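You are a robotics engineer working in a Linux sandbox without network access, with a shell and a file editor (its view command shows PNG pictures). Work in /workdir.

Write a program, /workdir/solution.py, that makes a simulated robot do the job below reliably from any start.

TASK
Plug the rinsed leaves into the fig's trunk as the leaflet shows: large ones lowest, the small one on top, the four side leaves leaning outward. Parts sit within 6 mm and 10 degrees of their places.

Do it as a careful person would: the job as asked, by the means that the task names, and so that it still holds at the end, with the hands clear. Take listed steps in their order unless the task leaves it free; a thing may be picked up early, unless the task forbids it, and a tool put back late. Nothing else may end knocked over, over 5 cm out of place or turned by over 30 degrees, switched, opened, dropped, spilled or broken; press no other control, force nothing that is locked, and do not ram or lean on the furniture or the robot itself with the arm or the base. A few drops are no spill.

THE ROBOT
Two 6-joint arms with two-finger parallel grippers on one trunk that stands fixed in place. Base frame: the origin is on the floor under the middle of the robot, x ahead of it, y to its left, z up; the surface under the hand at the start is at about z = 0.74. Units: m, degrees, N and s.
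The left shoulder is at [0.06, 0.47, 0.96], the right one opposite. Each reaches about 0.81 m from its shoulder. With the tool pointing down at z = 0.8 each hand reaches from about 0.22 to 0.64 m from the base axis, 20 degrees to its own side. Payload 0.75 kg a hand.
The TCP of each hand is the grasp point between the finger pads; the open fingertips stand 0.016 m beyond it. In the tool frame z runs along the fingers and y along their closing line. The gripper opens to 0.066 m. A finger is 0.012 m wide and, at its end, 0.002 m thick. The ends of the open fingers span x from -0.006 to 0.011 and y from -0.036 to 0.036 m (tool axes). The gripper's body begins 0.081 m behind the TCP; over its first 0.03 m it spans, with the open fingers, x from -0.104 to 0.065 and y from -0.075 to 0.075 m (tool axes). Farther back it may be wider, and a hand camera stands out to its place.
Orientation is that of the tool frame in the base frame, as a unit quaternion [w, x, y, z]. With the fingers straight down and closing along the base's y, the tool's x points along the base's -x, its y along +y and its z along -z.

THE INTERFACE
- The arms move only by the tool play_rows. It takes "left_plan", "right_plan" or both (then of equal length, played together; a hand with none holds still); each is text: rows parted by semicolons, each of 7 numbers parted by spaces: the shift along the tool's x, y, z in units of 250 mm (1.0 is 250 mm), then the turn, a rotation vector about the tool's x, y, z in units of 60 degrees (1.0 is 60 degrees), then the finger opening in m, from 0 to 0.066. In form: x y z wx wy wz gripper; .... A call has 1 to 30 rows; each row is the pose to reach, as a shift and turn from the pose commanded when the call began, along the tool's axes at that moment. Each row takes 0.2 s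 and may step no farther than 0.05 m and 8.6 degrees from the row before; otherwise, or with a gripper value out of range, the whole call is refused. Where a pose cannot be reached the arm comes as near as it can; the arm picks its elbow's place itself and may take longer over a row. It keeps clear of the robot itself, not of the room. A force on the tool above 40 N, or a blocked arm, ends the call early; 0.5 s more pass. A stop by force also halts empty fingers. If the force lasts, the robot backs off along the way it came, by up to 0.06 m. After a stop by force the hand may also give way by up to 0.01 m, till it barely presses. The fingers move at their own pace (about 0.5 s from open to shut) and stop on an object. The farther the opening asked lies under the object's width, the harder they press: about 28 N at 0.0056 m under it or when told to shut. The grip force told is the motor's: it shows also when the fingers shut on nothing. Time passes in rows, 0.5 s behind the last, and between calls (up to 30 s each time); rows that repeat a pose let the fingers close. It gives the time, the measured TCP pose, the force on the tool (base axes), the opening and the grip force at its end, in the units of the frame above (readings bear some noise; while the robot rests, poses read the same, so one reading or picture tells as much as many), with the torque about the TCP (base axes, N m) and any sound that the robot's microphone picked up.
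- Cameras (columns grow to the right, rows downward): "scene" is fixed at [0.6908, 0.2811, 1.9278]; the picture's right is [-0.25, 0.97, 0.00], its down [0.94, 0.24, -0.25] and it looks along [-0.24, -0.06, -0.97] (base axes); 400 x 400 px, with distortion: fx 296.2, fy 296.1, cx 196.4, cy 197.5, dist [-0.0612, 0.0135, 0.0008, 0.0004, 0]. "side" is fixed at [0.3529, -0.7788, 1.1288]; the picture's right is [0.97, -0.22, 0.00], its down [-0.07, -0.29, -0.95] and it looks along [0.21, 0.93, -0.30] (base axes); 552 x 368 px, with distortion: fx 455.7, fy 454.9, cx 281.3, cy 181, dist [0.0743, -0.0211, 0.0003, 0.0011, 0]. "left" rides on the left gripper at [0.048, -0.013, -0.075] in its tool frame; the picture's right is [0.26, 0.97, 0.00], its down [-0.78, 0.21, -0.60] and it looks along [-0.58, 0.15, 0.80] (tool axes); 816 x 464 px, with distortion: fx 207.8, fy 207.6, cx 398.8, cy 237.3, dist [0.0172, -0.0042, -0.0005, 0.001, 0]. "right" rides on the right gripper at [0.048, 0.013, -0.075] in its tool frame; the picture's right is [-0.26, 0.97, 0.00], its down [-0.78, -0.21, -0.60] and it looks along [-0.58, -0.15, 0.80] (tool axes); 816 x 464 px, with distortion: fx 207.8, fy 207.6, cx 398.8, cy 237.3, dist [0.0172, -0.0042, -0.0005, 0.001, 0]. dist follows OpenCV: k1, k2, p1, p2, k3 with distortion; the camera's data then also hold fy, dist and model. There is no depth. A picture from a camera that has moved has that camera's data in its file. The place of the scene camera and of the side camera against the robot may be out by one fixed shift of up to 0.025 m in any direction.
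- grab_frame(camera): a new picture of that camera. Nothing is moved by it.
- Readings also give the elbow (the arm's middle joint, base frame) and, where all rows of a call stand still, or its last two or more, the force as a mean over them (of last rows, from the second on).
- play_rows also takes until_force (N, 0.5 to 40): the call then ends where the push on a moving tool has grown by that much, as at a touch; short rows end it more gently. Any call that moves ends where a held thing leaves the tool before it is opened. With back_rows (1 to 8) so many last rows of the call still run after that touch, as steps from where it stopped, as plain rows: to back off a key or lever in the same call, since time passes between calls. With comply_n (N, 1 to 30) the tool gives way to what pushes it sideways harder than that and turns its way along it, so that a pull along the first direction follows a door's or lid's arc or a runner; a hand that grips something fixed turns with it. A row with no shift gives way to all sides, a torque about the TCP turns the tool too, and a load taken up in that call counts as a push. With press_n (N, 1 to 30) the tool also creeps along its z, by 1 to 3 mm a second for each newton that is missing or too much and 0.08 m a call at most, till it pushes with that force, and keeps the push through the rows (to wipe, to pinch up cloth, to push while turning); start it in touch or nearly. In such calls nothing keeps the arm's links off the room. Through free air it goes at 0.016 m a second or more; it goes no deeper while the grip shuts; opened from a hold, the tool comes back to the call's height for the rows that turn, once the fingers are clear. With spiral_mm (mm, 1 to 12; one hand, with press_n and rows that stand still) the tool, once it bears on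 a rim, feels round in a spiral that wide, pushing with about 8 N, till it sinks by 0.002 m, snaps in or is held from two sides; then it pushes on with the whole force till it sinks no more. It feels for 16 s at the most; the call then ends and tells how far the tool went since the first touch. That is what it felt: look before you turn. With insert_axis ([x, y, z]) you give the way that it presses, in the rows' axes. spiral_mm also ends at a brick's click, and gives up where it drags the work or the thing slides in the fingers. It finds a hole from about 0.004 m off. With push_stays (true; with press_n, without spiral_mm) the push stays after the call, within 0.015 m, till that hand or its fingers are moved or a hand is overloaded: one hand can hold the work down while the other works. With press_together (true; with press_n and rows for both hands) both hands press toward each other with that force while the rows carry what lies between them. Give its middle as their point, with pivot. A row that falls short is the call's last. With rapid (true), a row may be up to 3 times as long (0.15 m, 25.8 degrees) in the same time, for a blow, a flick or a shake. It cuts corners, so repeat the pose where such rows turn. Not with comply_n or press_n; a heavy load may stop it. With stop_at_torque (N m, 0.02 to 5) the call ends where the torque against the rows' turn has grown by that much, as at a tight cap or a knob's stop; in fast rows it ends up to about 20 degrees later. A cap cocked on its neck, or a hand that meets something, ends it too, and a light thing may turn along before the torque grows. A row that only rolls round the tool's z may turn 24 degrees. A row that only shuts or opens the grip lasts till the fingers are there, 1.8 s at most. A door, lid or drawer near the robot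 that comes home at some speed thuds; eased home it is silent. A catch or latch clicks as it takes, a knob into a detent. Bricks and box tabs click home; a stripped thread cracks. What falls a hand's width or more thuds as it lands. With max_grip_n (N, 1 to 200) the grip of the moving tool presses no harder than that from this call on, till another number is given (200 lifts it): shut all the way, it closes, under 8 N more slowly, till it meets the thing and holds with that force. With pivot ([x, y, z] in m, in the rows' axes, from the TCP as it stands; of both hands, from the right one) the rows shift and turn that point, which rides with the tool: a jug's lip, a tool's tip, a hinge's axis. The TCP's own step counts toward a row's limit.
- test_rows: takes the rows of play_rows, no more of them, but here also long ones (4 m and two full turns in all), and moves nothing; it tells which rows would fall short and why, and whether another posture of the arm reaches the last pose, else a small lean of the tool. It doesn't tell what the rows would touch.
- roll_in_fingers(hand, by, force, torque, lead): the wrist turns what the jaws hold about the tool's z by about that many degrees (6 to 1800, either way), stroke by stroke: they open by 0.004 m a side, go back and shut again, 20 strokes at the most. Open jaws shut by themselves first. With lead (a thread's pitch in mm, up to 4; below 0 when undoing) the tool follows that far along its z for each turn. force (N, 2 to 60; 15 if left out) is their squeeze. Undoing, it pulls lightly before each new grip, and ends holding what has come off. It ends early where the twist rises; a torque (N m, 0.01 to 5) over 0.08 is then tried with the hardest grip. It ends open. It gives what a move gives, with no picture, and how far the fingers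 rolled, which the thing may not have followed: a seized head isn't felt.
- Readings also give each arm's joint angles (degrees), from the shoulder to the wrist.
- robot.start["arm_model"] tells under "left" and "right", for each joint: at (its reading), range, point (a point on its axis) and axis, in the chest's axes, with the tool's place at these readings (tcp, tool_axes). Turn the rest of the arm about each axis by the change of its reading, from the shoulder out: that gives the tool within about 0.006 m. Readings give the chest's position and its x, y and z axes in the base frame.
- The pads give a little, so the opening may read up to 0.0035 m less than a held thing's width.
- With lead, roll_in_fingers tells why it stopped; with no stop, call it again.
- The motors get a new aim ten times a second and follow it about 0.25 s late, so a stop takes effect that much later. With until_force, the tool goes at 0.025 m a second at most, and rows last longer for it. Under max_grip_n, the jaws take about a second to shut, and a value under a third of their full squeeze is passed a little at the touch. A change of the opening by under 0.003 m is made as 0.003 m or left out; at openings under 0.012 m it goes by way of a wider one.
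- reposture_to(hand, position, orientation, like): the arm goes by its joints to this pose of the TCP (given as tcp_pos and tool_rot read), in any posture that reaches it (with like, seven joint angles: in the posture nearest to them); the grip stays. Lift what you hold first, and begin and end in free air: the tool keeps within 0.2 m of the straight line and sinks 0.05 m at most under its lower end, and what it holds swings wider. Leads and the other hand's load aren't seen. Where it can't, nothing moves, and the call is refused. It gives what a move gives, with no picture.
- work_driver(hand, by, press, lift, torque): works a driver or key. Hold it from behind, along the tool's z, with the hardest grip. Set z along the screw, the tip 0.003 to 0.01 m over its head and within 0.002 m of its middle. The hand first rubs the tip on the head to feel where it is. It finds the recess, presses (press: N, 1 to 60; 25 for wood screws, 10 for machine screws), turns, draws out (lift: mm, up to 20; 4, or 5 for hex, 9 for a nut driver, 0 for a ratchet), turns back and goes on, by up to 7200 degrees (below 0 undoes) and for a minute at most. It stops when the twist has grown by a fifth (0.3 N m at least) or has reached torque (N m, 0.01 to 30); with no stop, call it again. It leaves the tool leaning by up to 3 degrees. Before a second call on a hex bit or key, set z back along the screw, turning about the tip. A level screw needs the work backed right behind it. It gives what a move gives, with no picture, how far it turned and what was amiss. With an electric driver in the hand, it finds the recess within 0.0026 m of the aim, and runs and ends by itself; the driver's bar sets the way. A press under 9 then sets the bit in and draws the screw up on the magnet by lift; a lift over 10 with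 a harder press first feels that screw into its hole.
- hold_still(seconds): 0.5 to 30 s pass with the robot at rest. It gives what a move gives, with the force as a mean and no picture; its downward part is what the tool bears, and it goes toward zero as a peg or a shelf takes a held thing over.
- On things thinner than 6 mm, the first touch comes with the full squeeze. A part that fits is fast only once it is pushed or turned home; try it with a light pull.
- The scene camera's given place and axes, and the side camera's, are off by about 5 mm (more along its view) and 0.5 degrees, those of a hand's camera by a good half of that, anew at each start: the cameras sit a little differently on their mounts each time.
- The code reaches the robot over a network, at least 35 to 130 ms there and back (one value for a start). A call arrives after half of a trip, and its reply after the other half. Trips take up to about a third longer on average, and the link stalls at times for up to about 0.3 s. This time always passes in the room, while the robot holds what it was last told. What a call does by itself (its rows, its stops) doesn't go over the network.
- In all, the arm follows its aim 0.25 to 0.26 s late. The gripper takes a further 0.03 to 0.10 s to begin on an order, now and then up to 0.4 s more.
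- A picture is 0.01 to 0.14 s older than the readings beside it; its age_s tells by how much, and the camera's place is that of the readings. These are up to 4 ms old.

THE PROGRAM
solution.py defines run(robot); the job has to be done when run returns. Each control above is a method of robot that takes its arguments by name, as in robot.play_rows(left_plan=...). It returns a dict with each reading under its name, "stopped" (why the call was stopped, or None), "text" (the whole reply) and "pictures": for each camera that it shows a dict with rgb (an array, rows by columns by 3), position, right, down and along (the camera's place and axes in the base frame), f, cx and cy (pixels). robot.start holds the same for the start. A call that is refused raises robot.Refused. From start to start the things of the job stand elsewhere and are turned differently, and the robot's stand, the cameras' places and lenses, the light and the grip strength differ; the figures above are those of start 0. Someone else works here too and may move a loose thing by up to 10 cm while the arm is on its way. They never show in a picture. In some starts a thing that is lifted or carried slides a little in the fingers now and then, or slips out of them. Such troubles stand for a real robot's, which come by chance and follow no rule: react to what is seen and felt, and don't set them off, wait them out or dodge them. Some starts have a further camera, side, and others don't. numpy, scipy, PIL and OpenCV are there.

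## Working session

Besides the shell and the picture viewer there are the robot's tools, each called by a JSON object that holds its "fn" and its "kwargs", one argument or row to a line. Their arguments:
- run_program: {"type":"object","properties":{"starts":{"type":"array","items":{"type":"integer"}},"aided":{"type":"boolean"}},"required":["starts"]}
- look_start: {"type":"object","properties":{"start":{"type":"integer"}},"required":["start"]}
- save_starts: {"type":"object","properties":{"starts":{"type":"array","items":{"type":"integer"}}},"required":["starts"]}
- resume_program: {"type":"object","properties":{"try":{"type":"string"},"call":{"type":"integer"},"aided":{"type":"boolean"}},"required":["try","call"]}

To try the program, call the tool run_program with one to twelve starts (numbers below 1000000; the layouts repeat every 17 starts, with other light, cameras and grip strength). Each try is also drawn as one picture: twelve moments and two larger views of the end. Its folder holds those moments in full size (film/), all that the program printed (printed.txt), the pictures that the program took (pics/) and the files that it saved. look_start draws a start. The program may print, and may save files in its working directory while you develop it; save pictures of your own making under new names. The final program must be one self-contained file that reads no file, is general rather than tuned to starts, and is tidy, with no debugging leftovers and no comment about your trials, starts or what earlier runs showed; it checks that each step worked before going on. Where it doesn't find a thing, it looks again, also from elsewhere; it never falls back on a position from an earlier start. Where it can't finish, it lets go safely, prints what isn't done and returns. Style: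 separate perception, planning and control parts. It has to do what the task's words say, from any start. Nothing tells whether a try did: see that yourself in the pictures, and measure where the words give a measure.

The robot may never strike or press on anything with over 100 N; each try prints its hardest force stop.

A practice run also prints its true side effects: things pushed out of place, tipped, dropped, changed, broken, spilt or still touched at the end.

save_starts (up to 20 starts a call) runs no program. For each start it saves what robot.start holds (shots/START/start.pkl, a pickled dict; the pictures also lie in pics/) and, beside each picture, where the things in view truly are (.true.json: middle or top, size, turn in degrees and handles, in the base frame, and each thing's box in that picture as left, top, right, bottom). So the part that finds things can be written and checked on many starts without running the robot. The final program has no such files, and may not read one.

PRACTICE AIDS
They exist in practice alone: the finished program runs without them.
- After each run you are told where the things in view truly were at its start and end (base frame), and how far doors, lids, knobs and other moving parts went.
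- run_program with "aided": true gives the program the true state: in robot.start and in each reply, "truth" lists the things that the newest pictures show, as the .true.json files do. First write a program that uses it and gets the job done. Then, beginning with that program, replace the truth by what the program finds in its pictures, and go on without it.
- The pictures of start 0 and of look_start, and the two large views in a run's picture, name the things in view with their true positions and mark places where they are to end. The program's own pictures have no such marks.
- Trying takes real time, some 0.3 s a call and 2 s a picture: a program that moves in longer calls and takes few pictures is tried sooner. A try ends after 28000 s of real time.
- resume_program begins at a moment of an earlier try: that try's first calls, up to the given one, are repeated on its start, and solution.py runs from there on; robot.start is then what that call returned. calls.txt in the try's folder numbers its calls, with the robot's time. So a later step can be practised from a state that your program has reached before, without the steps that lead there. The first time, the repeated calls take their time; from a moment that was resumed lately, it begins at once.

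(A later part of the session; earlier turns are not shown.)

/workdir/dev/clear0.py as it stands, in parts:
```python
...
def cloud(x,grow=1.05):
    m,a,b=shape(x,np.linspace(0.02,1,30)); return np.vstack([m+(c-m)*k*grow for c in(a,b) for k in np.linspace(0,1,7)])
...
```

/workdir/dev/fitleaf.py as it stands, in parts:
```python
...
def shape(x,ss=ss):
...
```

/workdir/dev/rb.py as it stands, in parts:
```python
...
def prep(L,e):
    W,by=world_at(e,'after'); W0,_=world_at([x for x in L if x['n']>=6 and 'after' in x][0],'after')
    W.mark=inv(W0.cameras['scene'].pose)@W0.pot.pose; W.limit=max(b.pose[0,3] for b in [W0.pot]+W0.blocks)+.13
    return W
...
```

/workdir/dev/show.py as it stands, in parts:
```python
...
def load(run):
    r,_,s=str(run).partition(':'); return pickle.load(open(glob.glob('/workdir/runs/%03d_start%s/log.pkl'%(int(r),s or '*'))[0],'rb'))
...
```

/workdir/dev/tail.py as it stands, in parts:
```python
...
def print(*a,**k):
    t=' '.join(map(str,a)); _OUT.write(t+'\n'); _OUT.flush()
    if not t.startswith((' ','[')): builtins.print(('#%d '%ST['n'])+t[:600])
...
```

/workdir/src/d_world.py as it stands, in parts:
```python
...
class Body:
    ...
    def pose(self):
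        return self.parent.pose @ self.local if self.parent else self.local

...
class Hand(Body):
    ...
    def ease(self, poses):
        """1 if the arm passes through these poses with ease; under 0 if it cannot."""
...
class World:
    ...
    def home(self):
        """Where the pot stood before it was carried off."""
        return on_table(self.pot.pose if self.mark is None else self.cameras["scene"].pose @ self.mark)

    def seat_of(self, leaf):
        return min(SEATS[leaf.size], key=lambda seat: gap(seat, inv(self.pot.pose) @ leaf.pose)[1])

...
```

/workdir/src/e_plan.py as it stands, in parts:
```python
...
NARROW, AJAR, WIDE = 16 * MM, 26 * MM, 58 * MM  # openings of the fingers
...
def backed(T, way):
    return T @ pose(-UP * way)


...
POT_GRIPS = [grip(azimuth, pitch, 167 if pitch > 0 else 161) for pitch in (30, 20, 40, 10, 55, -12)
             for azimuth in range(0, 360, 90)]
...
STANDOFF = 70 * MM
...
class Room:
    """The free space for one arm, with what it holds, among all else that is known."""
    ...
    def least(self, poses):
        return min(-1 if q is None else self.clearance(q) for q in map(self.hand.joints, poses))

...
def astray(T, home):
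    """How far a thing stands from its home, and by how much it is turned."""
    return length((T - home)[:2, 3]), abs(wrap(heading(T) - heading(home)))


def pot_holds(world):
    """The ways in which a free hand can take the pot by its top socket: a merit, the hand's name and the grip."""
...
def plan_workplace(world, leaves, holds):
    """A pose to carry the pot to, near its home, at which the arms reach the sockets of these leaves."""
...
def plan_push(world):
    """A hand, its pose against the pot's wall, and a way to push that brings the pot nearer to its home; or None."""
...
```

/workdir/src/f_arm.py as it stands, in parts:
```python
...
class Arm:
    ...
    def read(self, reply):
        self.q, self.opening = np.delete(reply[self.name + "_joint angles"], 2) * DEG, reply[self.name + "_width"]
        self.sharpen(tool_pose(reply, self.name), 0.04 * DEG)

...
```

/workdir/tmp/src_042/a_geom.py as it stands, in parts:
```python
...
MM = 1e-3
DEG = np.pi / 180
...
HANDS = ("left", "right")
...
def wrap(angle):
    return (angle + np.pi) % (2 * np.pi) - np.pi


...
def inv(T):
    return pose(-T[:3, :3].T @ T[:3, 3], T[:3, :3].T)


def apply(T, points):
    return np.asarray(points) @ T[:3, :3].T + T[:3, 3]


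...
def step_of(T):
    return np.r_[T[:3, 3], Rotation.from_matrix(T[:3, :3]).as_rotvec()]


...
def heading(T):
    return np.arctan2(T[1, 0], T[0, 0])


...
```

{"fn": "run_program", "kwargs": {
  "starts": [141,142,143,144,145,146,147,148,149,150,151,152]
}}

```text
start 141: the program ran to its end; ended at 852 s after 609 calls; force stops 0; side effects: none; picture: runs/044_start141/film.png
truly, at the start (base frame, m): potted fig trunk middle [0.622, -0.096, 0.829], turned -90.0 degrees; medium fig leaf middle [0.449, 0.302, 0.8], turned 16.0 degrees; small fig leaf middle [0.456, 0.195, 0.801], turned 16.0 degrees; large fig leaf middle [0.527, 0.106, 0.795], turned 16.0 degrees; large fig leaf middle [0.495, -0.252, 0.795], turned -1.0 degrees; medium fig leaf middle [0.472, -0.357, 0.8], turned -1.0 degrees; drying block middle [0.442, 0.191, 0.751], turned -74.0 degrees; drying block middle [0.436, -0.304, 0.751], turned -91.0 degrees
truly, at the end (base frame, m): potted fig trunk middle [0.444, -0.064, 0.829], turned -125.0 degrees; medium fig leaf middle [0.39, -0.028, 0.923], turned 145.0 degrees; small fig leaf middle [0.432, -0.057, 0.957], turned 144.0 degrees; large fig leaf middle [0.492, 0.008, 0.891], turned 55.0 degrees; large fig leaf middle [0.396, -0.136, 0.891], turned -125.0 degrees; medium fig leaf middle [0.498, -0.102, 0.923], turned -35.0 degrees; drying block middle [0.44, 0.193, 0.751], turned -74.0 degrees; drying block middle [0.436, -0.304, 0.751], turned -91.0 degrees
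#259 Trying again: the pot can be neither pushed nor carried back.
#260 Trying again: the pot can be neither pushed nor carried back.
#261 Trying again: the pot can be neither pushed nor carried back.
#262 Trying again: the pot can be neither pushed nor carried back.
#263 Trying again: the pot can be neither pushed nor carried back.
#264 Trying again: the pot can be neither pushed nor carried back.
#265 Trying again: the pot can be neither pushed nor carried back.
#266 Trying again: the pot can be neither pushed nor carried back.
#267 Trying again: the pot can be neither pushed nor carried back.
#268 Trying again: the pot can be neither pushed nor carried back.
#269 Trying again: the pot can be neither pushed nor carried back.
#270 Trying again: the pot can be neither pushed nor carried back.
#272 undone [] back False [182.  32.] END calls 609 pics 272 t 852.2 real 1267 cpu 158

start 142: the program ran to its end; ended at 790 s after 536 calls; force stops 0; side effects: none; picture: runs/044_start142/film.png
truly, at the start (base frame, m): potted fig trunk middle [0.582, -0.028, 0.829], turned -66.0 degrees; medium fig leaf middle [0.513, 0.351, 0.8], turned 18.0 degrees; small fig leaf middle [0.524, 0.244, 0.801], turned 18.0 degrees; large fig leaf middle [0.598, 0.158, 0.795], turned 18.0 degrees; large fig leaf middle [0.546, -0.189, 0.795], turned -27.0 degrees; medium fig leaf middle [0.479, -0.273, 0.8], turned -27.0 degrees; drying block middle [0.47, -0.209, 0.751], turned -117.0 degrees
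truly, at the end (base frame, m): potted fig trunk middle [0.545, -0.027, 0.829], turned -64.0 degrees; medium fig leaf middle [0.603, 0.004, 0.923], turned 26.0 degrees; small fig leaf middle [0.557, -0.019, 0.957], turned 26.0 degrees; large fig leaf middle [0.508, 0.052, 0.891], turned 116.0 degrees; large fig leaf middle [0.585, -0.103, 0.891], turned -64.0 degrees; medium fig leaf middle [0.486, -0.056, 0.923], turned -154.0 degrees; drying block middle [0.469, -0.21, 0.751], turned -116.0 degrees; drying block middle [0.51, 0.241, 0.751], turned -72.0 degrees
#239 undone [] back True [34.  2.] END calls 536 pics 239 t 789.8 real 1206 cpu 142

start 143: the program ran to its end; ended at 880 s after 580 calls; force stops 0; side effects: none; picture: runs/044_start143/film.png
truly, at the start (base frame, m): potted fig trunk middle [0.606, -0.098, 0.829], turned -114.0 degrees; medium fig leaf middle [0.52, 0.344, 0.8], turned 21.0 degrees; small fig leaf middle [0.536, 0.238, 0.801], turned 21.0 degrees; large fig leaf middle [0.615, 0.156, 0.795], turned 21.0 degrees; large fig leaf middle [0.58, -0.29, 0.795], turned -31.0 degrees; medium fig leaf middle [0.509, -0.37, 0.8], turned -31.0 degrees; drying block middle [0.503, -0.305, 0.751], turned -121.0 degrees; drying block middle [0.523, 0.233, 0.751], turned -69.0 degrees
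truly, at the end (base frame, m): potted fig trunk middle [0.581, -0.085, 0.829], turned -129.0 degrees; medium fig leaf middle [0.529, -0.044, 0.923], turned 141.0 degrees; small fig leaf middle [0.57, -0.076, 0.957], turned 141.0 degrees; large fig leaf middle [0.635, -0.016, 0.891], turned 51.0 degrees; large fig leaf middle [0.527, -0.152, 0.891], turned -129.0 degrees; medium fig leaf middle [0.632, -0.126, 0.923], turned -39.0 degrees; drying block middle [0.5, -0.308, 0.751], turned -121.0 degrees; drying block middle [0.521, 0.234, 0.751], turned -69.0 degrees
#264 undone [] back True [28. 16.] END calls 580 pics 264 t 879.6 real 1318 cpu 176

start 144: the program ran to its end; ended at 843 s after 559 calls; force stops 0; side effects: none; picture: runs/044_start144/film.png
truly, at the start (base frame, m): potted fig trunk middle [0.62, -0.049, 0.829], turned -123.0 degrees; medium fig leaf middle [0.431, 0.319, 0.8], turned 5.0 degrees; small fig leaf middle [0.417, 0.212, 0.801], turned 5.0 degrees; large fig leaf middle [0.471, 0.112, 0.795], turned 5.0 degrees; large fig leaf middle [0.545, -0.227, 0.795], turned -26.0 degrees; medium fig leaf middle [0.48, -0.312, 0.8], turned -26.0 degrees; drying block middle [0.403, 0.211, 0.751], turned -85.0 degrees; drying block middle [0.47, -0.248, 0.751], turned -116.0 degrees
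truly, at the end (base frame, m): potted fig trunk middle [0.619, -0.078, 0.829], turned -122.0 degrees; medium fig leaf middle [0.562, -0.045, 0.923], turned 148.0 degrees; small fig leaf middle [0.606, -0.071, 0.957], turned 148.0 degrees; large fig leaf middle [0.663, -0.003, 0.891], turned 58.0 degrees; large fig leaf middle [0.573, -0.151, 0.891], turned -122.0 degrees; medium fig leaf middle [0.675, -0.111, 0.923], turned -32.0 degrees; drying block middle [0.402, 0.212, 0.751], turned -85.0 degrees; drying block middle [0.47, -0.248, 0.751], turned -116.0 degrees
#261 undone [] back True [29.  4.] END calls 559 pics 261 t 842.9 real 1218 cpu 154

start 145: the program ran to its end; ended at 866 s after 591 calls; force stops 0; side effects: none; picture: runs/044_start145/film.png
truly, at the start (base frame, m): potted fig trunk middle [0.604, -0.066, 0.829], turned -108.0 degrees; medium fig leaf middle [0.517, 0.358, 0.8], turned 31.0 degrees; small fig leaf middle [0.551, 0.256, 0.801], turned 31.0 degrees; large fig leaf middle [0.643, 0.188, 0.795], turned 31.0 degrees; large fig leaf middle [0.588, -0.317, 0.795], turned 36.0 degrees; medium fig leaf middle [0.632, -0.414, 0.8], turned 36.0 degrees; drying block middle [0.539, 0.248, 0.751], turned -59.0 degrees
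truly, at the end (base frame, m): potted fig trunk middle [0.606, -0.059, 0.829], turned -113.0 degrees; medium fig leaf middle [0.545, -0.035, 0.923], turned 157.0 degrees; small fig leaf middle [0.592, -0.054, 0.957], turned 157.0 degrees; large fig leaf middle [0.64, 0.02, 0.891], turned 67.0 degrees; large fig leaf middle [0.572, -0.138, 0.891], turned -113.0 degrees; medium fig leaf middle [0.667, -0.083, 0.923], turned -23.0 degrees; drying block middle [0.536, 0.25, 0.751], turned -60.0 degrees
#266 undone [] back True [8. 5.] END calls 591 pics 266 t 866.5 real 1270 cpu 142

start 146: the program ran to its end; ended at 830 s after 555 calls; force stops 0; side effects: none; picture: runs/044_start146/film.png
truly, at the start (base frame, m): potted fig trunk middle [0.602, -0.083, 0.829], turned -124.0 degrees; medium fig leaf middle [0.493, 0.327, 0.8], turned -14.0 degrees; small fig leaf middle [0.446, 0.23, 0.801], turned -14.0 degrees; large fig leaf middle [0.464, 0.118, 0.795], turned -14.0 degrees; large fig leaf middle [0.538, -0.266, 0.795], turned 7.0 degrees; medium fig leaf middle [0.53, -0.373, 0.8], turned 7.0 degrees; drying block middle [0.432, 0.234, 0.751], turned -104.0 degrees; drying block middle [0.486, -0.325, 0.751], turned -83.0 degrees
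truly, at the end (base frame, m): potted fig trunk middle [0.594, -0.079, 0.829], turned -125.0 degrees; medium fig leaf middle [0.539, -0.043, 0.923], turned 145.0 degrees; small fig leaf middle [0.582, -0.071, 0.957], turned 145.0 degrees; large fig leaf middle [0.643, -0.008, 0.891], turned 55.0 degrees; large fig leaf middle [0.543, -0.149, 0.891], turned -125.0 degrees; medium fig leaf middle [0.649, -0.115, 0.923], turned -35.0 degrees; drying block middle [0.431, 0.234, 0.751], turned -104.0 degrees; drying block middle [0.486, -0.327, 0.751], turned -83.0 degrees
#246 undone [] back True [9. 2.] END calls 555 pics 246 t 830.2 real 1161 cpu 128

start 147: the program ran to its end; ended at 744 s after 509 calls; force stops 0; side effects: none; picture: runs/044_start147/film.png
truly, at the start (base frame, m): potted fig trunk middle [0.583, -0.018, 0.829], turned -104.0 degrees; medium fig leaf middle [0.486, 0.242, 0.8], turned -27.0 degrees; small fig leaf middle [0.418, 0.159, 0.801], turned -27.0 degrees; large fig leaf middle [0.411, 0.045, 0.795], turned -27.0 degrees; large fig leaf middle [0.499, -0.191, 0.795], turned -11.0 degrees; medium fig leaf middle [0.458, -0.29, 0.8], turned -11.0 degrees; drying block middle [0.405, 0.165, 0.751], turned -117.0 degrees; drying block middle [0.432, -0.231, 0.751], turned -101.0 degrees
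truly, at the end (base frame, m): potted fig trunk middle [0.575, -0.014, 0.829], turned -105.0 degrees; medium fig leaf middle [0.512, 0.004, 0.923], turned 165.0 degrees; small fig leaf middle [0.561, -0.01, 0.957], turned 165.0 degrees; large fig leaf middle [0.599, 0.07, 0.891], turned 75.0 degrees; large fig leaf middle [0.552, -0.097, 0.891], turned -105.0 degrees; medium fig leaf middle [0.639, -0.03, 0.923], turned -15.0 degrees; drying block middle [0.405, 0.166, 0.751], turned -117.0 degrees; drying block middle [0.432, -0.231, 0.751], turned -101.0 degrees
#233 undone [] back True [9. 1.] END calls 509 pics 233 t 743.8 real 1115 cpu 142

start 148: the program ran to its end; ended at 815 s after 548 calls; force stops 0; side effects: none; picture: runs/044_start148/film.png
truly, at the start (base frame, m): potted fig trunk middle [0.628, -0.093, 0.829], turned -60.0 degrees; medium fig leaf middle [0.518, 0.262, 0.8], turned -6.0 degrees; small fig leaf middle [0.483, 0.16, 0.801], turned -6.0 degrees; large fig leaf middle [0.515, 0.051, 0.795], turned -6.0 degrees; large fig leaf middle [0.48, -0.252, 0.795], turned -33.0 degrees; medium fig leaf middle [0.405, -0.328, 0.8], turned -33.0 degrees; drying block middle [0.403, -0.264, 0.751], turned -123.0 degrees
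truly, at the end (base frame, m): potted fig trunk middle [0.626, -0.097, 0.829], turned -60.0 degrees; medium fig leaf middle [0.684, -0.065, 0.923], turned 30.0 degrees; small fig leaf middle [0.64, -0.092, 0.957], turned 30.0 degrees; large fig leaf middle [0.582, -0.023, 0.891], turned 120.0 degrees; large fig leaf middle [0.67, -0.172, 0.891], turned -60.0 degrees; medium fig leaf middle [0.569, -0.13, 0.923], turned -150.0 degrees; drying block middle [0.403, -0.263, 0.751], turned -123.0 degrees; drying block middle [0.467, 0.163, 0.751], turned -97.0 degrees
#10 Trying again: the right arm was stopped: stopped in row 2 (right hand): the held thing left the tool; the commanded pose is now the measured one.
#234 undone [] back True [5. 0.] END calls 548 pics 234 t 815.1 real 1196 cpu 134

start 149: the program ran to its end; ended at 917 s after 660 calls; force stops 0; side effects: none; picture: runs/044_start149/film.png
truly, at the start (base frame, m): potted fig trunk middle [0.642, -0.076, 0.829], turned -97.0 degrees; medium fig leaf middle [0.512, 0.307, 0.8], turned -7.0 degrees; small fig leaf middle [0.475, 0.206, 0.801], turned -7.0 degrees; large fig leaf middle [0.505, 0.096, 0.795], turned -7.0 degrees; large fig leaf middle [0.587, -0.256, 0.795], turned 10.0 degrees; medium fig leaf middle [0.584, -0.363, 0.8], turned 10.0 degrees; drying block middle [0.539, -0.317, 0.751], turned -80.0 degrees
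truly, at the end (base frame, m): potted fig trunk middle [0.452, -0.03, 0.829], turned -126.0 degrees; medium fig leaf middle [0.398, 0.008, 0.923], turned 144.0 degrees; small fig leaf middle [0.439, -0.022, 0.957], turned 144.0 degrees; large fig leaf middle [0.5, 0.041, 0.891], turned 54.0 degrees; large fig leaf middle [0.402, -0.101, 0.891], turned -126.0 degrees; medium fig leaf middle [0.505, -0.068, 0.923], turned -36.0 degrees; drying block middle [0.46, 0.209, 0.751], turned -98.0 degrees; drying block middle [0.538, -0.317, 0.751], turned -81.0 degrees
#264 Trying again: the pot can be neither pushed nor carried back.
#265 Trying again: the pot can be neither pushed nor carried back.
#266 Trying again: the pot can be neither pushed nor carried back.
#267 Trying again: the pot can be neither pushed nor carried back.
#268 Trying again: the pot can be neither pushed nor carried back.
#269 Trying again: the pot can be neither pushed nor carried back.
#270 Trying again: the pot can be neither pushed nor carried back.
#271 Trying again: the pot can be neither pushed nor carried back.
#272 Trying again: the pot can be neither pushed nor carried back.
#273 Trying again: the pot can be neither pushed nor carried back.
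#274 Trying again: the pot can be neither pushed nor carried back.
#275 Trying again: the pot can be neither pushed nor carried back.
#278 undone [] back False [203.  27.] END calls 660 pics 278 t 917.3 real 1293 cpu 160

start 150: the program ran to its end; ended at 860 s after 582 calls; force stops 0; side effects: none; picture: runs/044_start150/film.png
truly, at the start (base frame, m): potted fig trunk middle [0.613, -0.089, 0.829], turned -113.0 degrees; medium fig leaf middle [0.455, 0.26, 0.8], turned 25.0 degrees; small fig leaf middle [0.479, 0.155, 0.801], turned 25.0 degrees; large fig leaf middle [0.563, 0.078, 0.795], turned 25.0 degrees; large fig leaf middle [0.604, -0.287, 0.795], turned -25.0 degrees; medium fig leaf middle [0.541, -0.373, 0.8], turned -25.0 degrees; drying block middle [0.529, -0.31, 0.751], turned -115.0 degrees
truly, at the end (base frame, m): potted fig trunk middle [0.588, -0.073, 0.829], turned -115.0 degrees; medium fig leaf middle [0.528, -0.046, 0.923], turned 155.0 degrees; small fig leaf middle [0.575, -0.067, 0.957], turned 155.0 degrees; large fig leaf middle [0.623, 0.007, 0.891], turned 65.0 degrees; large fig leaf middle [0.552, -0.151, 0.891], turned -115.0 degrees; medium fig leaf middle [0.648, -0.101, 0.923], turned -25.0 degrees; drying block middle [0.464, 0.151, 0.751], turned -65.0 degrees; drying block middle [0.528, -0.312, 0.751], turned -114.0 degrees
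#266 undone [] back True [30.  2.] END calls 582 pics 266 t 860.4 real 1285 cpu 150

start 151: the program ran to its end; ended at 847 s after 571 calls; force stops 0; side effects: none; picture: runs/044_start151/film.png
truly, at the start (base frame, m): potted fig trunk middle [0.614, -0.071, 0.829], turned -116.0 degrees; medium fig leaf middle [0.447, 0.284, 0.8], turned 23.0 degrees; small fig leaf middle [0.466, 0.178, 0.801], turned 23.0 degrees; large fig leaf middle [0.547, 0.098, 0.795], turned 23.0 degrees; large fig leaf middle [0.585, -0.223, 0.795], turned -29.0 degrees; medium fig leaf middle [0.517, -0.305, 0.8], turned -29.0 degrees
truly, at the end (base frame, m): potted fig trunk middle [0.589, -0.06, 0.829], turned -121.0 degrees; medium fig leaf middle [0.532, -0.027, 0.923], turned 149.0 degrees; small fig leaf middle [0.576, -0.053, 0.957], turned 149.0 degrees; large fig leaf middle [0.631, 0.015, 0.891], turned 59.0 degrees; large fig leaf middle [0.546, -0.135, 0.891], turned -121.0 degrees; medium fig leaf middle [0.644, -0.095, 0.923], turned -31.0 degrees; drying block middle [0.453, 0.172, 0.751], turned -67.0 degrees; drying block middle [0.509, -0.242, 0.751], turned -119.0 degrees
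#263 undone [] back True [28.  3.] END calls 571 pics 263 t 847.1 real 1284 cpu 159

start 152: the program ran to its end; ended at 859 s after 551 calls; force stops 0; side effects: none; picture: runs/044_start152/film.png
truly, at the start (base frame, m): potted fig trunk middle [0.597, -0.082, 0.829], turned -116.0 degrees; medium fig leaf middle [0.489, 0.326, 0.8], turned -25.0 degrees; small fig leaf middle [0.423, 0.241, 0.801], turned -25.0 degrees; large fig leaf middle [0.419, 0.127, 0.795], turned -25.0 degrees; large fig leaf middle [0.543, -0.305, 0.795], turned 32.0 degrees; medium fig leaf middle [0.582, -0.405, 0.8], turned 32.0 degrees; drying block middle [0.41, 0.247, 0.751], turned -115.0 degrees
truly, at the end (base frame, m): potted fig trunk middle [0.571, -0.083, 0.829], turned -123.0 degrees; medium fig leaf middle [0.516, -0.048, 0.923], turned 147.0 degrees; small fig leaf middle [0.559, -0.075, 0.957], turned 147.0 degrees; large fig leaf middle [0.617, -0.009, 0.891], turned 57.0 degrees; large fig leaf middle [0.524, -0.155, 0.891], turned -123.0 degrees; medium fig leaf middle [0.627, -0.117, 0.923], turned -33.0 degrees; drying block middle [0.409, 0.247, 0.751], turned -115.0 degrees
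#254 undone [] back True [26.  7.] END calls 551 pics 254 t 859.0 real 1268 cpu 151
```

```bash
cd /workdir; cat dev/rb.py | head -30; cat > tmp/t2.py <<'EOF'
exec(open('/workdir/dev/rb.py').read().split("def build")[0])
import time
for run,n in (('44:141',260),('44:149',265)):
    L=load(run)['log']; e=[x for x in L if x['n']==n][0]; W=prep(L,e)
    print(run,'pot',np.round(W.pot.pose[:3,3],3),heading(W.pot.pose)/DEG,'home',np.round(W.home()[:3,3],3),heading(W.home())/DEG,'limit',W.limit)
    holds=pot_holds(W); print([(round(m,2),n,[k for k,g in enumerate(POT_GRIPS) if g is G][0]) for m,n,G in holds])
    pot=W.pot; crown=apply(pot.pose, pot.shape.cloud[pot.shape.cloud[:, 2] < 150 * MM])
    for name in HANDS:
        room=Room(W,name,AJAR,[pot,*W.hands.values()],[crown])
        print(name,[(k,round(W.hands[name].ease(P),1),round(room.least(P)*1e3,1)) for k,G in enumerate(POT_GRIPS) for P in [[backed(pot.pose@G,w) for w in (STANDOFF,30*MM,0)]] if W.hands[name].ease(P)>-1])
    print('workplace',plan_workplace(W,[],holds)[0]); p=plan_push(W); print('push',p and (p[0],np.round(p[2],3)))
    for l in W.leaves: print(l.name,np.round(step_of(inv(W.seat_of(l))@l.local)*np.r_[1e3,1e3,1e3,1/DEG,1/DEG,1/DEG],1))
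EOF
python tmp/t2.py
```

```text
"""route benchmark: builds a list of problems from logged runs"""
exec(open('/workdir/dev/show.py').read().split("if __name__")[0])
def prep(L,e):
    W,by=world_at(e,'after'); W0,_=world_at([x for x in L if x['n']>=6 and 'after' in x][0],'after')
    W.mark=inv(W0.cameras['scene'].pose)@W0.pot.pose; W.limit=max(b.pose[0,3] for b in [W0.pot]+W0.blocks)+.13
    return W
def torest(W,h):
    o=W.hands[h]; o.parent.readings=o.joints(rest_pose(h)); o.parent.shift(0)
def build():
    P=[]
    for d in sorted(glob.glob('/workdir/runs/03[4589]_start*')):
        L=pickle.load(open(d+'/log.pkl','rb'))['log']; tag=d[-12:]
        A=[e for e in L if 'after' in e]; done=False; last=None
        for e in A:
            W=None
            par=[b[0] for b in e['after']['b']]
            if par.count('pot')==5 and e['name']=='scene' and not done:
                done=True; W=prep(L,e)
                if astray(W.pot.pose,W.home())[0]>.04 and (o:=plan_push(W)):
                    name,T,way=o; torest(W,other_hand(name)); r=Room(W,name,WIDE); g=W.hands[name].joints(backed(T,STANDOFF))
                    P.append((tag,e['n'],'push',r,W.hands[name].parent.readings,g))
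            held=[k for k,p in enumerate(par) if p in('left hand','right hand') and k>7]
            if held and held!=last and e['name']!='scene':
                W=prep(L,e); leaf=W.held()
                if leaf:
                    name=W.holder(leaf); torest(W,other_hand(name)); gs=sharing(leaf,PEG_GRIPS[0])
                    if gs:
                        m,opt=plan_meeting(W,leaf,name,gs)
                        if m>0: P.append((tag,e['n'],'meet',Room(W,name),W.hands[name].parent.readings,W.hands[name].joints(opt[0]@inv(leaf.local))))
            if held: last=held
44:141 pot [ 0.45 -0.06  0.74] -33.65732861517815 home [ 0.62 -0.1   0.74] -1.8874512695623398 limit 0.7576053406934417
[]
left [(0, 1, np.float64(-20.3)), (4, 1, np.float64(-14.6)), (8, 1, np.float64(-15.2)), (12, 1, np.float64(-8.1)), (16, 1, np.float64(-12.5)), (20, 1, np.float64(-7.4))]
right [(0, np.float64(0.9), np.float64(-20.3)), (1, np.float64(0.5), np.float64(-14.6)), (4, np.float64(0.6), np.float64(-14.6)), (5, 1, np.float64(-12.8)), (8, 1, np.float64(-15.2)), (12, np.float64(0.2), np.float64(-8.1)), (13, 1, np.float64(-20.8)), (16, np.float64(0.9), np.float64(-12.5)), (17, np.float64(0.7), np.float64(-0.0)), (21, 1, np.float64(-16.1))]
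workplace -inf
push ('right', array([ 0.16, -0.03, -0.  ]))
large leaf of the long block [ 0.2  0.2  0.3 -0.5  2.7  0.7]
large leaf of the short block [ 0.2  0.  -1.3 -2.   2.9 -1.9]
medium leaf of the long block [ 0.2  0.1 -0.1 -1.1  3.2 -1. ]
medium leaf of the short block [ 0.1 -0.1  0.1  0.5  2.7 -0.7]
small leaf of the long block [ 0.2  0.2 -0.6 -1.1  2.1 -1.8]
44:149 pot [ 0.45 -0.03  0.74] -34.644765163793124 home [ 0.65 -0.07  0.74] -7.178758818760157 limit 0.7723150705497897
[]
left [(0, np.float64(0.8), np.float64(-20.9)), (4, 1, np.float64(-13.5)), (8, 1, np.float64(-16.2)), (12, 1, np.float64(-8.7)), (16, 1, np.float64(-12.8)), (20, 1, np.float64(0.4))]
right [(5, 1, np.float64(-14.4)), (13, 1, np.float64(-20.3)), (17, np.float64(0.2), np.float64(-0.9)), (21, 1, np.float64(-16.4))]
workplace -inf
push ('right', array([0.18, 0.01, 0.  ]))
large leaf of the long block [ 0.1  0.1  0.3 -2.1  2.7  1.2]
large leaf of the short block [ 0.1  0.  -3.1  2.1  0.8 -0.1]
medium leaf of the long block [ 0.3 -0.1 -0.   0.6  2.6  0.8]
medium leaf of the short block [ 0.2  0.2 -0.1 -0.4  2.2 -0.9]
small leaf of the long block [ 0.3  0.2 -0.1  0.5  2.7 -0. ]
```

View /workdir/runs/044_start141/film.png

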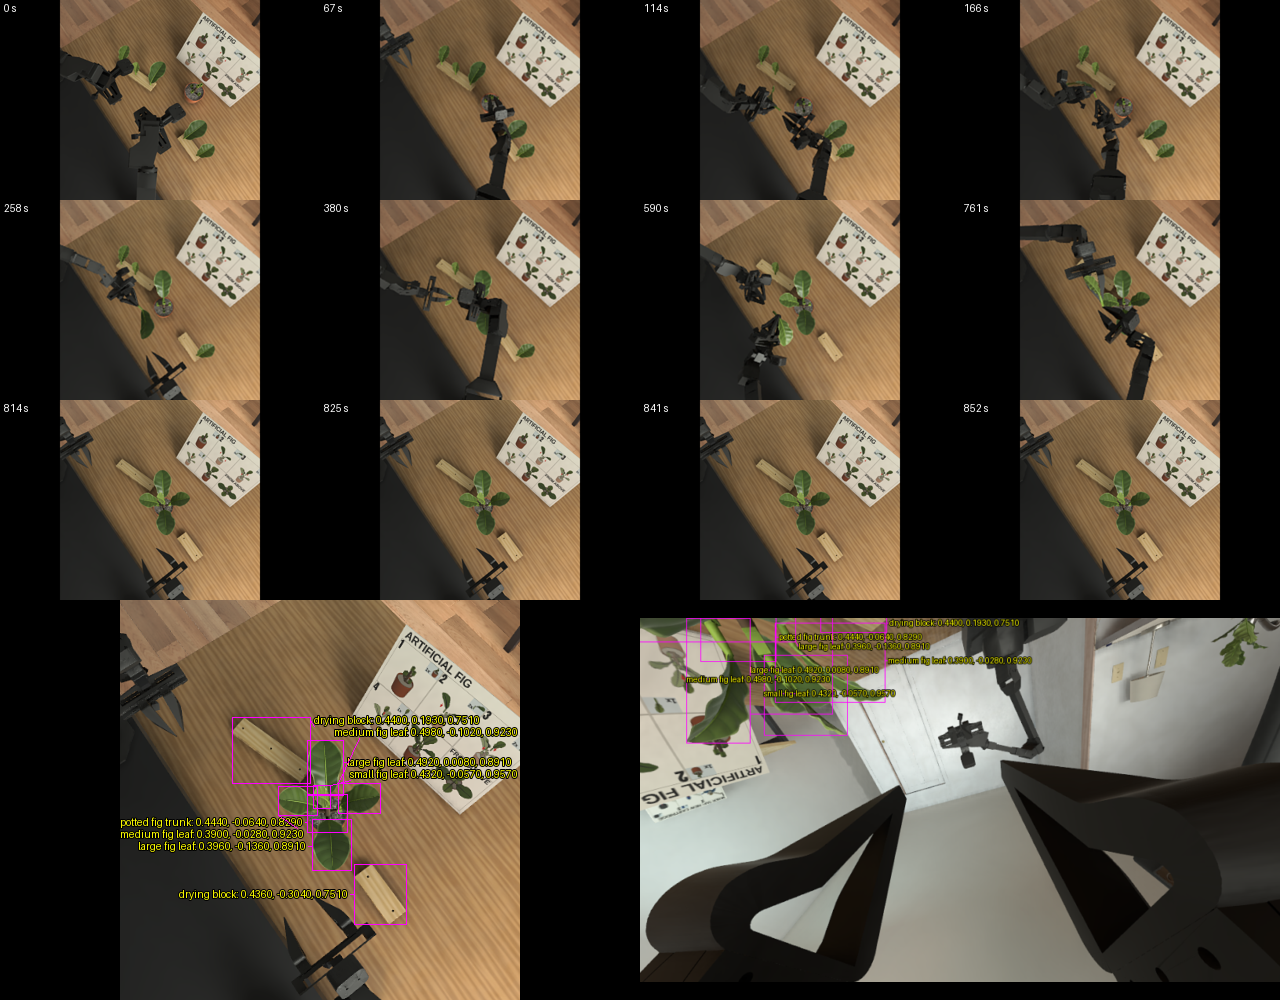

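```bash
cd /workdir; cat > tmp/t3.py <<'EOF'
exec(open('/workdir/dev/rb.py').read().split("def build")[0])
out=[]
for d in sorted(glob.glob('/workdir/runs/03[4589]_start*')+glob.glob('/workdir/runs/04[024]_start*')):
    L=pickle.load(open(d+'/log.pkl','rb'))['log']; tag=d[-12:]
    tr=open(d+'/trace.txt').read()
    for e in L:
        if 'after' in e and [b[0] for b in e['after']['b']].count('pot')==5 and e['name']=='scene':
            W=prep(L,e); a=astray(W.pot.pose,W.home()); out.append((tag,e,W.mark,W.limit))
            if a[1]>12*DEG:
                holds=pot_holds(W)
                print(tag,'home %.0f now %.0f'%(wrap(2*heading(W.home()))/2/DEG,wrap(2*heading(W.pot.pose))/2/DEG),'d %.0f turn %.0f'%(a[0]*1e3,a[1]/DEG),[(round(float(m),2),n[0],[k for k,g in enumerate(POT_GRIPS) if g is G][0]) for m,n,G in holds],tr.count('carry_pot'),tr.count('push_pot'))
            break
print(len(out))
pickle.dump([(t,{k:v for k,v in e.items() if k=='after'},m,l) for t,e,m,l in out],open('tmp/ends.pkl','wb'))
EOF
python tmp/t3.py; sed -n 1,125p src/b_models.py
```

```text
/034_start74 home 25 now 50 d 75 turn 25 [(0.86, 'r', 22)] 2 0
/034_start81 home -6 now 64 d 130 turn 69 [(0.86, 'r', 20)] 2 0
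/034_start86 home 16 now 55 d 69 turn 38 [(0.83, 'r', 20)] 3 0
/035_start87 home 14 now 46 d 95 turn 32 [(0.86, 'r', 22)] 2 0
/035_start90 home 0 now 53 d 112 turn 53 [(0.84, 'r', 22)] 2 0
/035_start91 home 23 now 55 d 60 turn 31 [(0.87, 'r', 20)] 2 0
/035_start92 home -23 now -36 d 162 turn 13 [] 2 1
/035_start96 home -13 now -66 d 60 turn 52 [(0.85, 'l', 22)] 2 0
/035_start97 home 31 now 57 d 123 turn 26 [(0.85, 'r', 22)] 2 0
/035_start98 home -5 now 49 d 154 turn 54 [(0.85, 'r', 22)] 2 0
038_start100 home -26 now -76 d 134 turn 51 [(0.87, 'l', 20), (0.86, 'r', 22)] 2 1
038_start102 home 5 now 52 d 73 turn 47 [(0.86, 'r', 22)] 2 0
038_start103 home 16 now 56 d 52 turn 40 [(0.87, 'r', 22)] 2 0
038_start104 home 13 now 56 d 61 turn 42 [(0.84, 'r', 22)] 3 0
038_start108 home 23 now 57 d 47 turn 34 [(0.8, 'r', 22)] 2 0
039_start113 home -15 now -67 d 61 turn 52 [(0.87, 'l', 22)] 2 0
039_start114 home 30 now 54 d 149 turn 24 [(0.86, 'r', 22)] 2 0
039_start115 home -4 now 48 d 159 turn 52 [(0.83, 'r', 20)] 2 0
039_start116 home -24 now -73 d 131 turn 49 [(0.86, 'l', 20), (0.59, 'r', 22)] 2 1
039_start117 home -27 now -68 d 149 turn 41 [(0.85, 'l', 22), (0.29, 'r', 20)] 2 1
039_start119 home 4 now 50 d 70 turn 47 [(0.86, 'r', 22)] 2 0
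039_start120 home 15 now 47 d 110 turn 33 [(0.85, 'r', 22)] 3 0
039_start121 home 14 now 40 d 124 turn 27 [(0.85, 'r', 20)] 2 0
040_start113 home -15 now -72 d 73 turn 57 [(0.85, 'l', 22)] 2 0
040_start114 home 29 now 63 d 152 turn 34 [(0.84, 'r', 22)] 2 0
040_start124 home -0 now 54 d 118 turn 54 [(0.86, 'r', 20)] 2 0
040_start125 home 24 now 54 d 60 turn 29 [(0.85, 'r', 20)] 2 0
040_start127 home -33 now -65 d 103 turn 32 [(0.85, 'l', 22)] 2 0
/040_start96 home -15 now -65 d 70 turn 50 [(0.86, 'l', 22)] 2 0
042_start122 home -25 now 88 d 129 turn 67 [(0.43, 'l', 20), (0.87, 'r', 22)] 3 0
042_start130 home -14 now -70 d 87 turn 56 [(0.86, 'l', 22)] 2 0
042_start131 home 31 now 54 d 147 turn 23 [(0.84, 'r', 20)] 2 0
042_start132 home -7 now 60 d 125 turn 66 [(0.84, 'r', 22)] 2 0
042_start133 home -25 now -83 d 186 turn 59 [(0.66, 'l', 20), (0.76, 'r', 22)] 2 1
042_start136 home 4 now 54 d 88 turn 50 [(0.87, 'r', 20)] 2 0
042_start137 home 17 now 49 d 96 turn 32 [(0.86, 'r', 20)] 2 0
042_start138 home 13 now 46 d 96 turn 33 [(0.86, 'r', 20)] 2 0
044_start141 home -2 now -34 d 182 turn 32 [] 1 0
044_start142 home 24 now 51 d 63 turn 27 [(0.84, 'r', 20)] 2 0
044_start145 home -19 now -38 d 172 turn 19 [(0.86, 'l', 20)] 3 1
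044_start146 home -34 now -68 d 108 turn 34 [(0.86, 'l', 20)] 2 1
044_start147 home -15 now -65 d 73 turn 50 [(0.86, 'l', 20)] 2 0
044_start148 home 31 now 69 d 120 turn 38 [(0.79, 'r', 20)] 3 0
044_start149 home -7 now -35 d 202 turn 28 [] 1 0
76


# ==================================================================== models of the things

UNSEEN, SHOOT, BLADE, BLACK, CLAY, WOOD, BARK = range(7)  # the looks of a part; UNSEEN ones are not tracked


@dataclasses.dataclass
class Shape:
    """A union of convex parts."""

    planes: np.ndarray  # the faces of all parts, part by part
    counts: np.ndarray  # the number of faces of each part
    tones: np.ndarray  # the look of each part
    edges: np.ndarray  # samples along the edges: the point, the stretch it stands for, the normals of both faces
    owners: np.ndarray  # the part of each sample
    cloud: np.ndarray  # points spread over the surface

    @staticmethod
    def convex(points, tone, grain):
        hull = ConvexHull(points)
        edges = []
        for face, neighbours in enumerate(hull.neighbors):
            for corner, other in enumerate(neighbours):
                normals = hull.equations[[face, other], :3]
                if face < other and normals[0] @ normals[1] < 0.9999:
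                    a, b = points[np.delete(hull.simplices[face], corner)]
                    count = int(length(b - a) / (grain / 2)) + 1
                    edges += [[a + (b - a) * (k + 0.5) / count, (b - a) / count, *normals] for k in range(count)]
        edges = np.array(edges)
        shares = RANDOM.dirichlet(np.ones(3), int(8 * hull.area / grain ** 2) + 8)
        cloud = np.vstack([edges[:, 0], *(shares @ points[simplex] for simplex in hull.simplices)])
        cloud = cloud[np.unique(np.round(cloud / grain), axis=0, return_index=True)[1]]
        bounds = np.r_[np.c_[np.eye(3), -points.max(0)], np.c_[-np.eye(3), points.min(0)]]
        planes = np.unique(np.r_[hull.equations, bounds].round(6) + 0.0, axis=0)
        return Shape(planes, np.array([len(planes)]), np.array([tone]), edges, np.zeros(len(edges), int), cloud)

    @staticmethod
    def union(shapes):
        firsts = np.cumsum([0] + [len(s.counts) for s in shapes])
        shapes = [dataclasses.replace(s, owners=s.owners + first) for s, first in zip(shapes, firsts)]
        return Shape(*(np.concatenate([getattr(s, f.name) for s in shapes]) for f in dataclasses.fields(Shape)))

    def moved(self, T):
        edges = (self.edges.reshape(-1, 3) @ T[:3, :3].T).reshape(-1, 4, 3)
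        edges[:, 0] += T[:3, 3]
        return dataclasses.replace(self, planes=self.planes @ inv(T), edges=edges, cloud=apply(T, self.cloud))

    def firsts(self):
        return np.cumsum(self.counts) - self.counts

    def bounds(self):
        return self.cloud.min(0), self.cloud.max(0)

    def distance(self, points, most=40 * MM):
        """How near the nearest of the points comes; rather too little than too much."""
        points = points[np.all((points > self.bounds[0] - most) & (points < self.bounds[1] + most), 1)]
        heights = points @ self.planes[:, :3].T + self.planes[:, 3]
        return np.maximum.reduceat(heights, self.firsts, 1).min(initial=most)

    def hits(self, eye, points):
        """For the ray from the eye through each point and for each part: how far out it enters, or infinity."""
        slopes = unit(points - eye) @ self.planes[:, :3].T + 1e-12
        spans = -(self.planes[:, :3] @ eye + self.planes[:, 3]) / slopes
        enter = np.maximum.reduceat(np.where(slopes < 0, spans, -np.inf), self.firsts, 1)
        leave = np.minimum.reduceat(np.where(slopes > 0, spans, np.inf), self.firsts, 1)
        return np.where((enter < leave) & (enter > 0), enter, np.inf)


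def box(centre, half, tone=UNSEEN, grain=8):
    """A cuboid, from millimetres."""
    return Shape.convex(corners(centre, half) * MM, tone, grain * MM)


def solid(points, tone=UNSEEN, grain=3):
    """The hull of several sets of points, from millimetres."""
    return Shape.convex(np.vstack(points) * MM, tone, grain * MM)


PEG, STEM = 18 * MM, 27 * MM  # their lengths below and above a leaf's origin; a leaf leans along its x
BLADES = {"large": (1.5, 135, 37, 54, 40.5),  # start of the midrib, its length, first slant, bend; half width
          "medium": (1.0, 103.5, 25, 45, 32),
          "small": (0.3, 76, 8, 30, 24)}


def midrib_of(size, along):
    """Points at these shares of the way along a blade's midrib, in millimetres, and the blade's normals there."""
    start, span, slant, bend, _ = BLADES[size]
    angle = (slant + bend * np.r_[0, along]) * DEG
    normal = np.c_[-np.cos(angle), 0 * angle, np.sin(angle)]
    return [start, 0, STEM / MM] + (normal[1:] - normal[0]) * span / (bend * DEG), normal[1:]


@functools.cache
def leaf_shape(size):
    along = np.array([0, 0.04, 0.1, 0.2, 0.3, 0.4, 0.5, 0.6, 0.7, 0.8, 0.88, 0.95, 1])
    width = np.array([0.05, 0.25, 0.43, 0.64, 0.705, 0.77, 0.93, 1, 0.955, 0.82, 0.635, 0.39, 0.04]) * BLADES[size][-1]
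    midrib, normal = midrib_of(size, along)
    parts = [box([0, 0, -9], [2.75, 2.75, 9], SHOOT, 3), solid([ring(4.22, 0), ring(4.17, 15), ring(3.05, 27)], SHOOT)]
    for side in (LEFT, -LEFT):
        margin = midrib + width[:, None] * (side + 0.2 * normal)
        for k in range(len(along) - 1):
            quad = np.r_[midrib[k:k + 2], margin[k:k + 2]]
            parts.append(solid([quad + 0.4 * normal[k], quad - 0.4 * normal[k]], BLADE, 6))
    return Shape.union(parts)


LYING = {"large": [(0.57, 0, -0.82), (-0.53, 0.57, 0.63)],  # up, in a fallen leaf's frame: on its back, and arched
         "medium": [(0.78, 0, -0.63), (-0.69, 0.57, 0.45)],
         "small": [(0.97, 0, -0.24), (-0.84, 0.5, 0.21)]}


def lying_poses(size, count, tilt=0.0):
    """Random poses in which a leaf comes to rest about the origin of a table; tilted, it leans on something."""
    ups, poses = unit(sorted({(x, side * y, z) for x, y, z in LYING[size] for side in (1, -1)})), []
    for up in unit(ups[np.arange(count) % len(ups)] + RANDOM.normal(size=(count, 3)) * tilt):
        ahead = unit(np.cross(LEFT, up))
        axes = rot(UP * RANDOM.uniform(-np.pi, np.pi)) @ [ahead, np.cross(up, ahead), up]
        points = leaf_shape(size).cloud @ axes.T
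        poses.append(pose(-np.r_[points[:, :2].mean(0), points[:, 2].min()], axes))
    return poses
```

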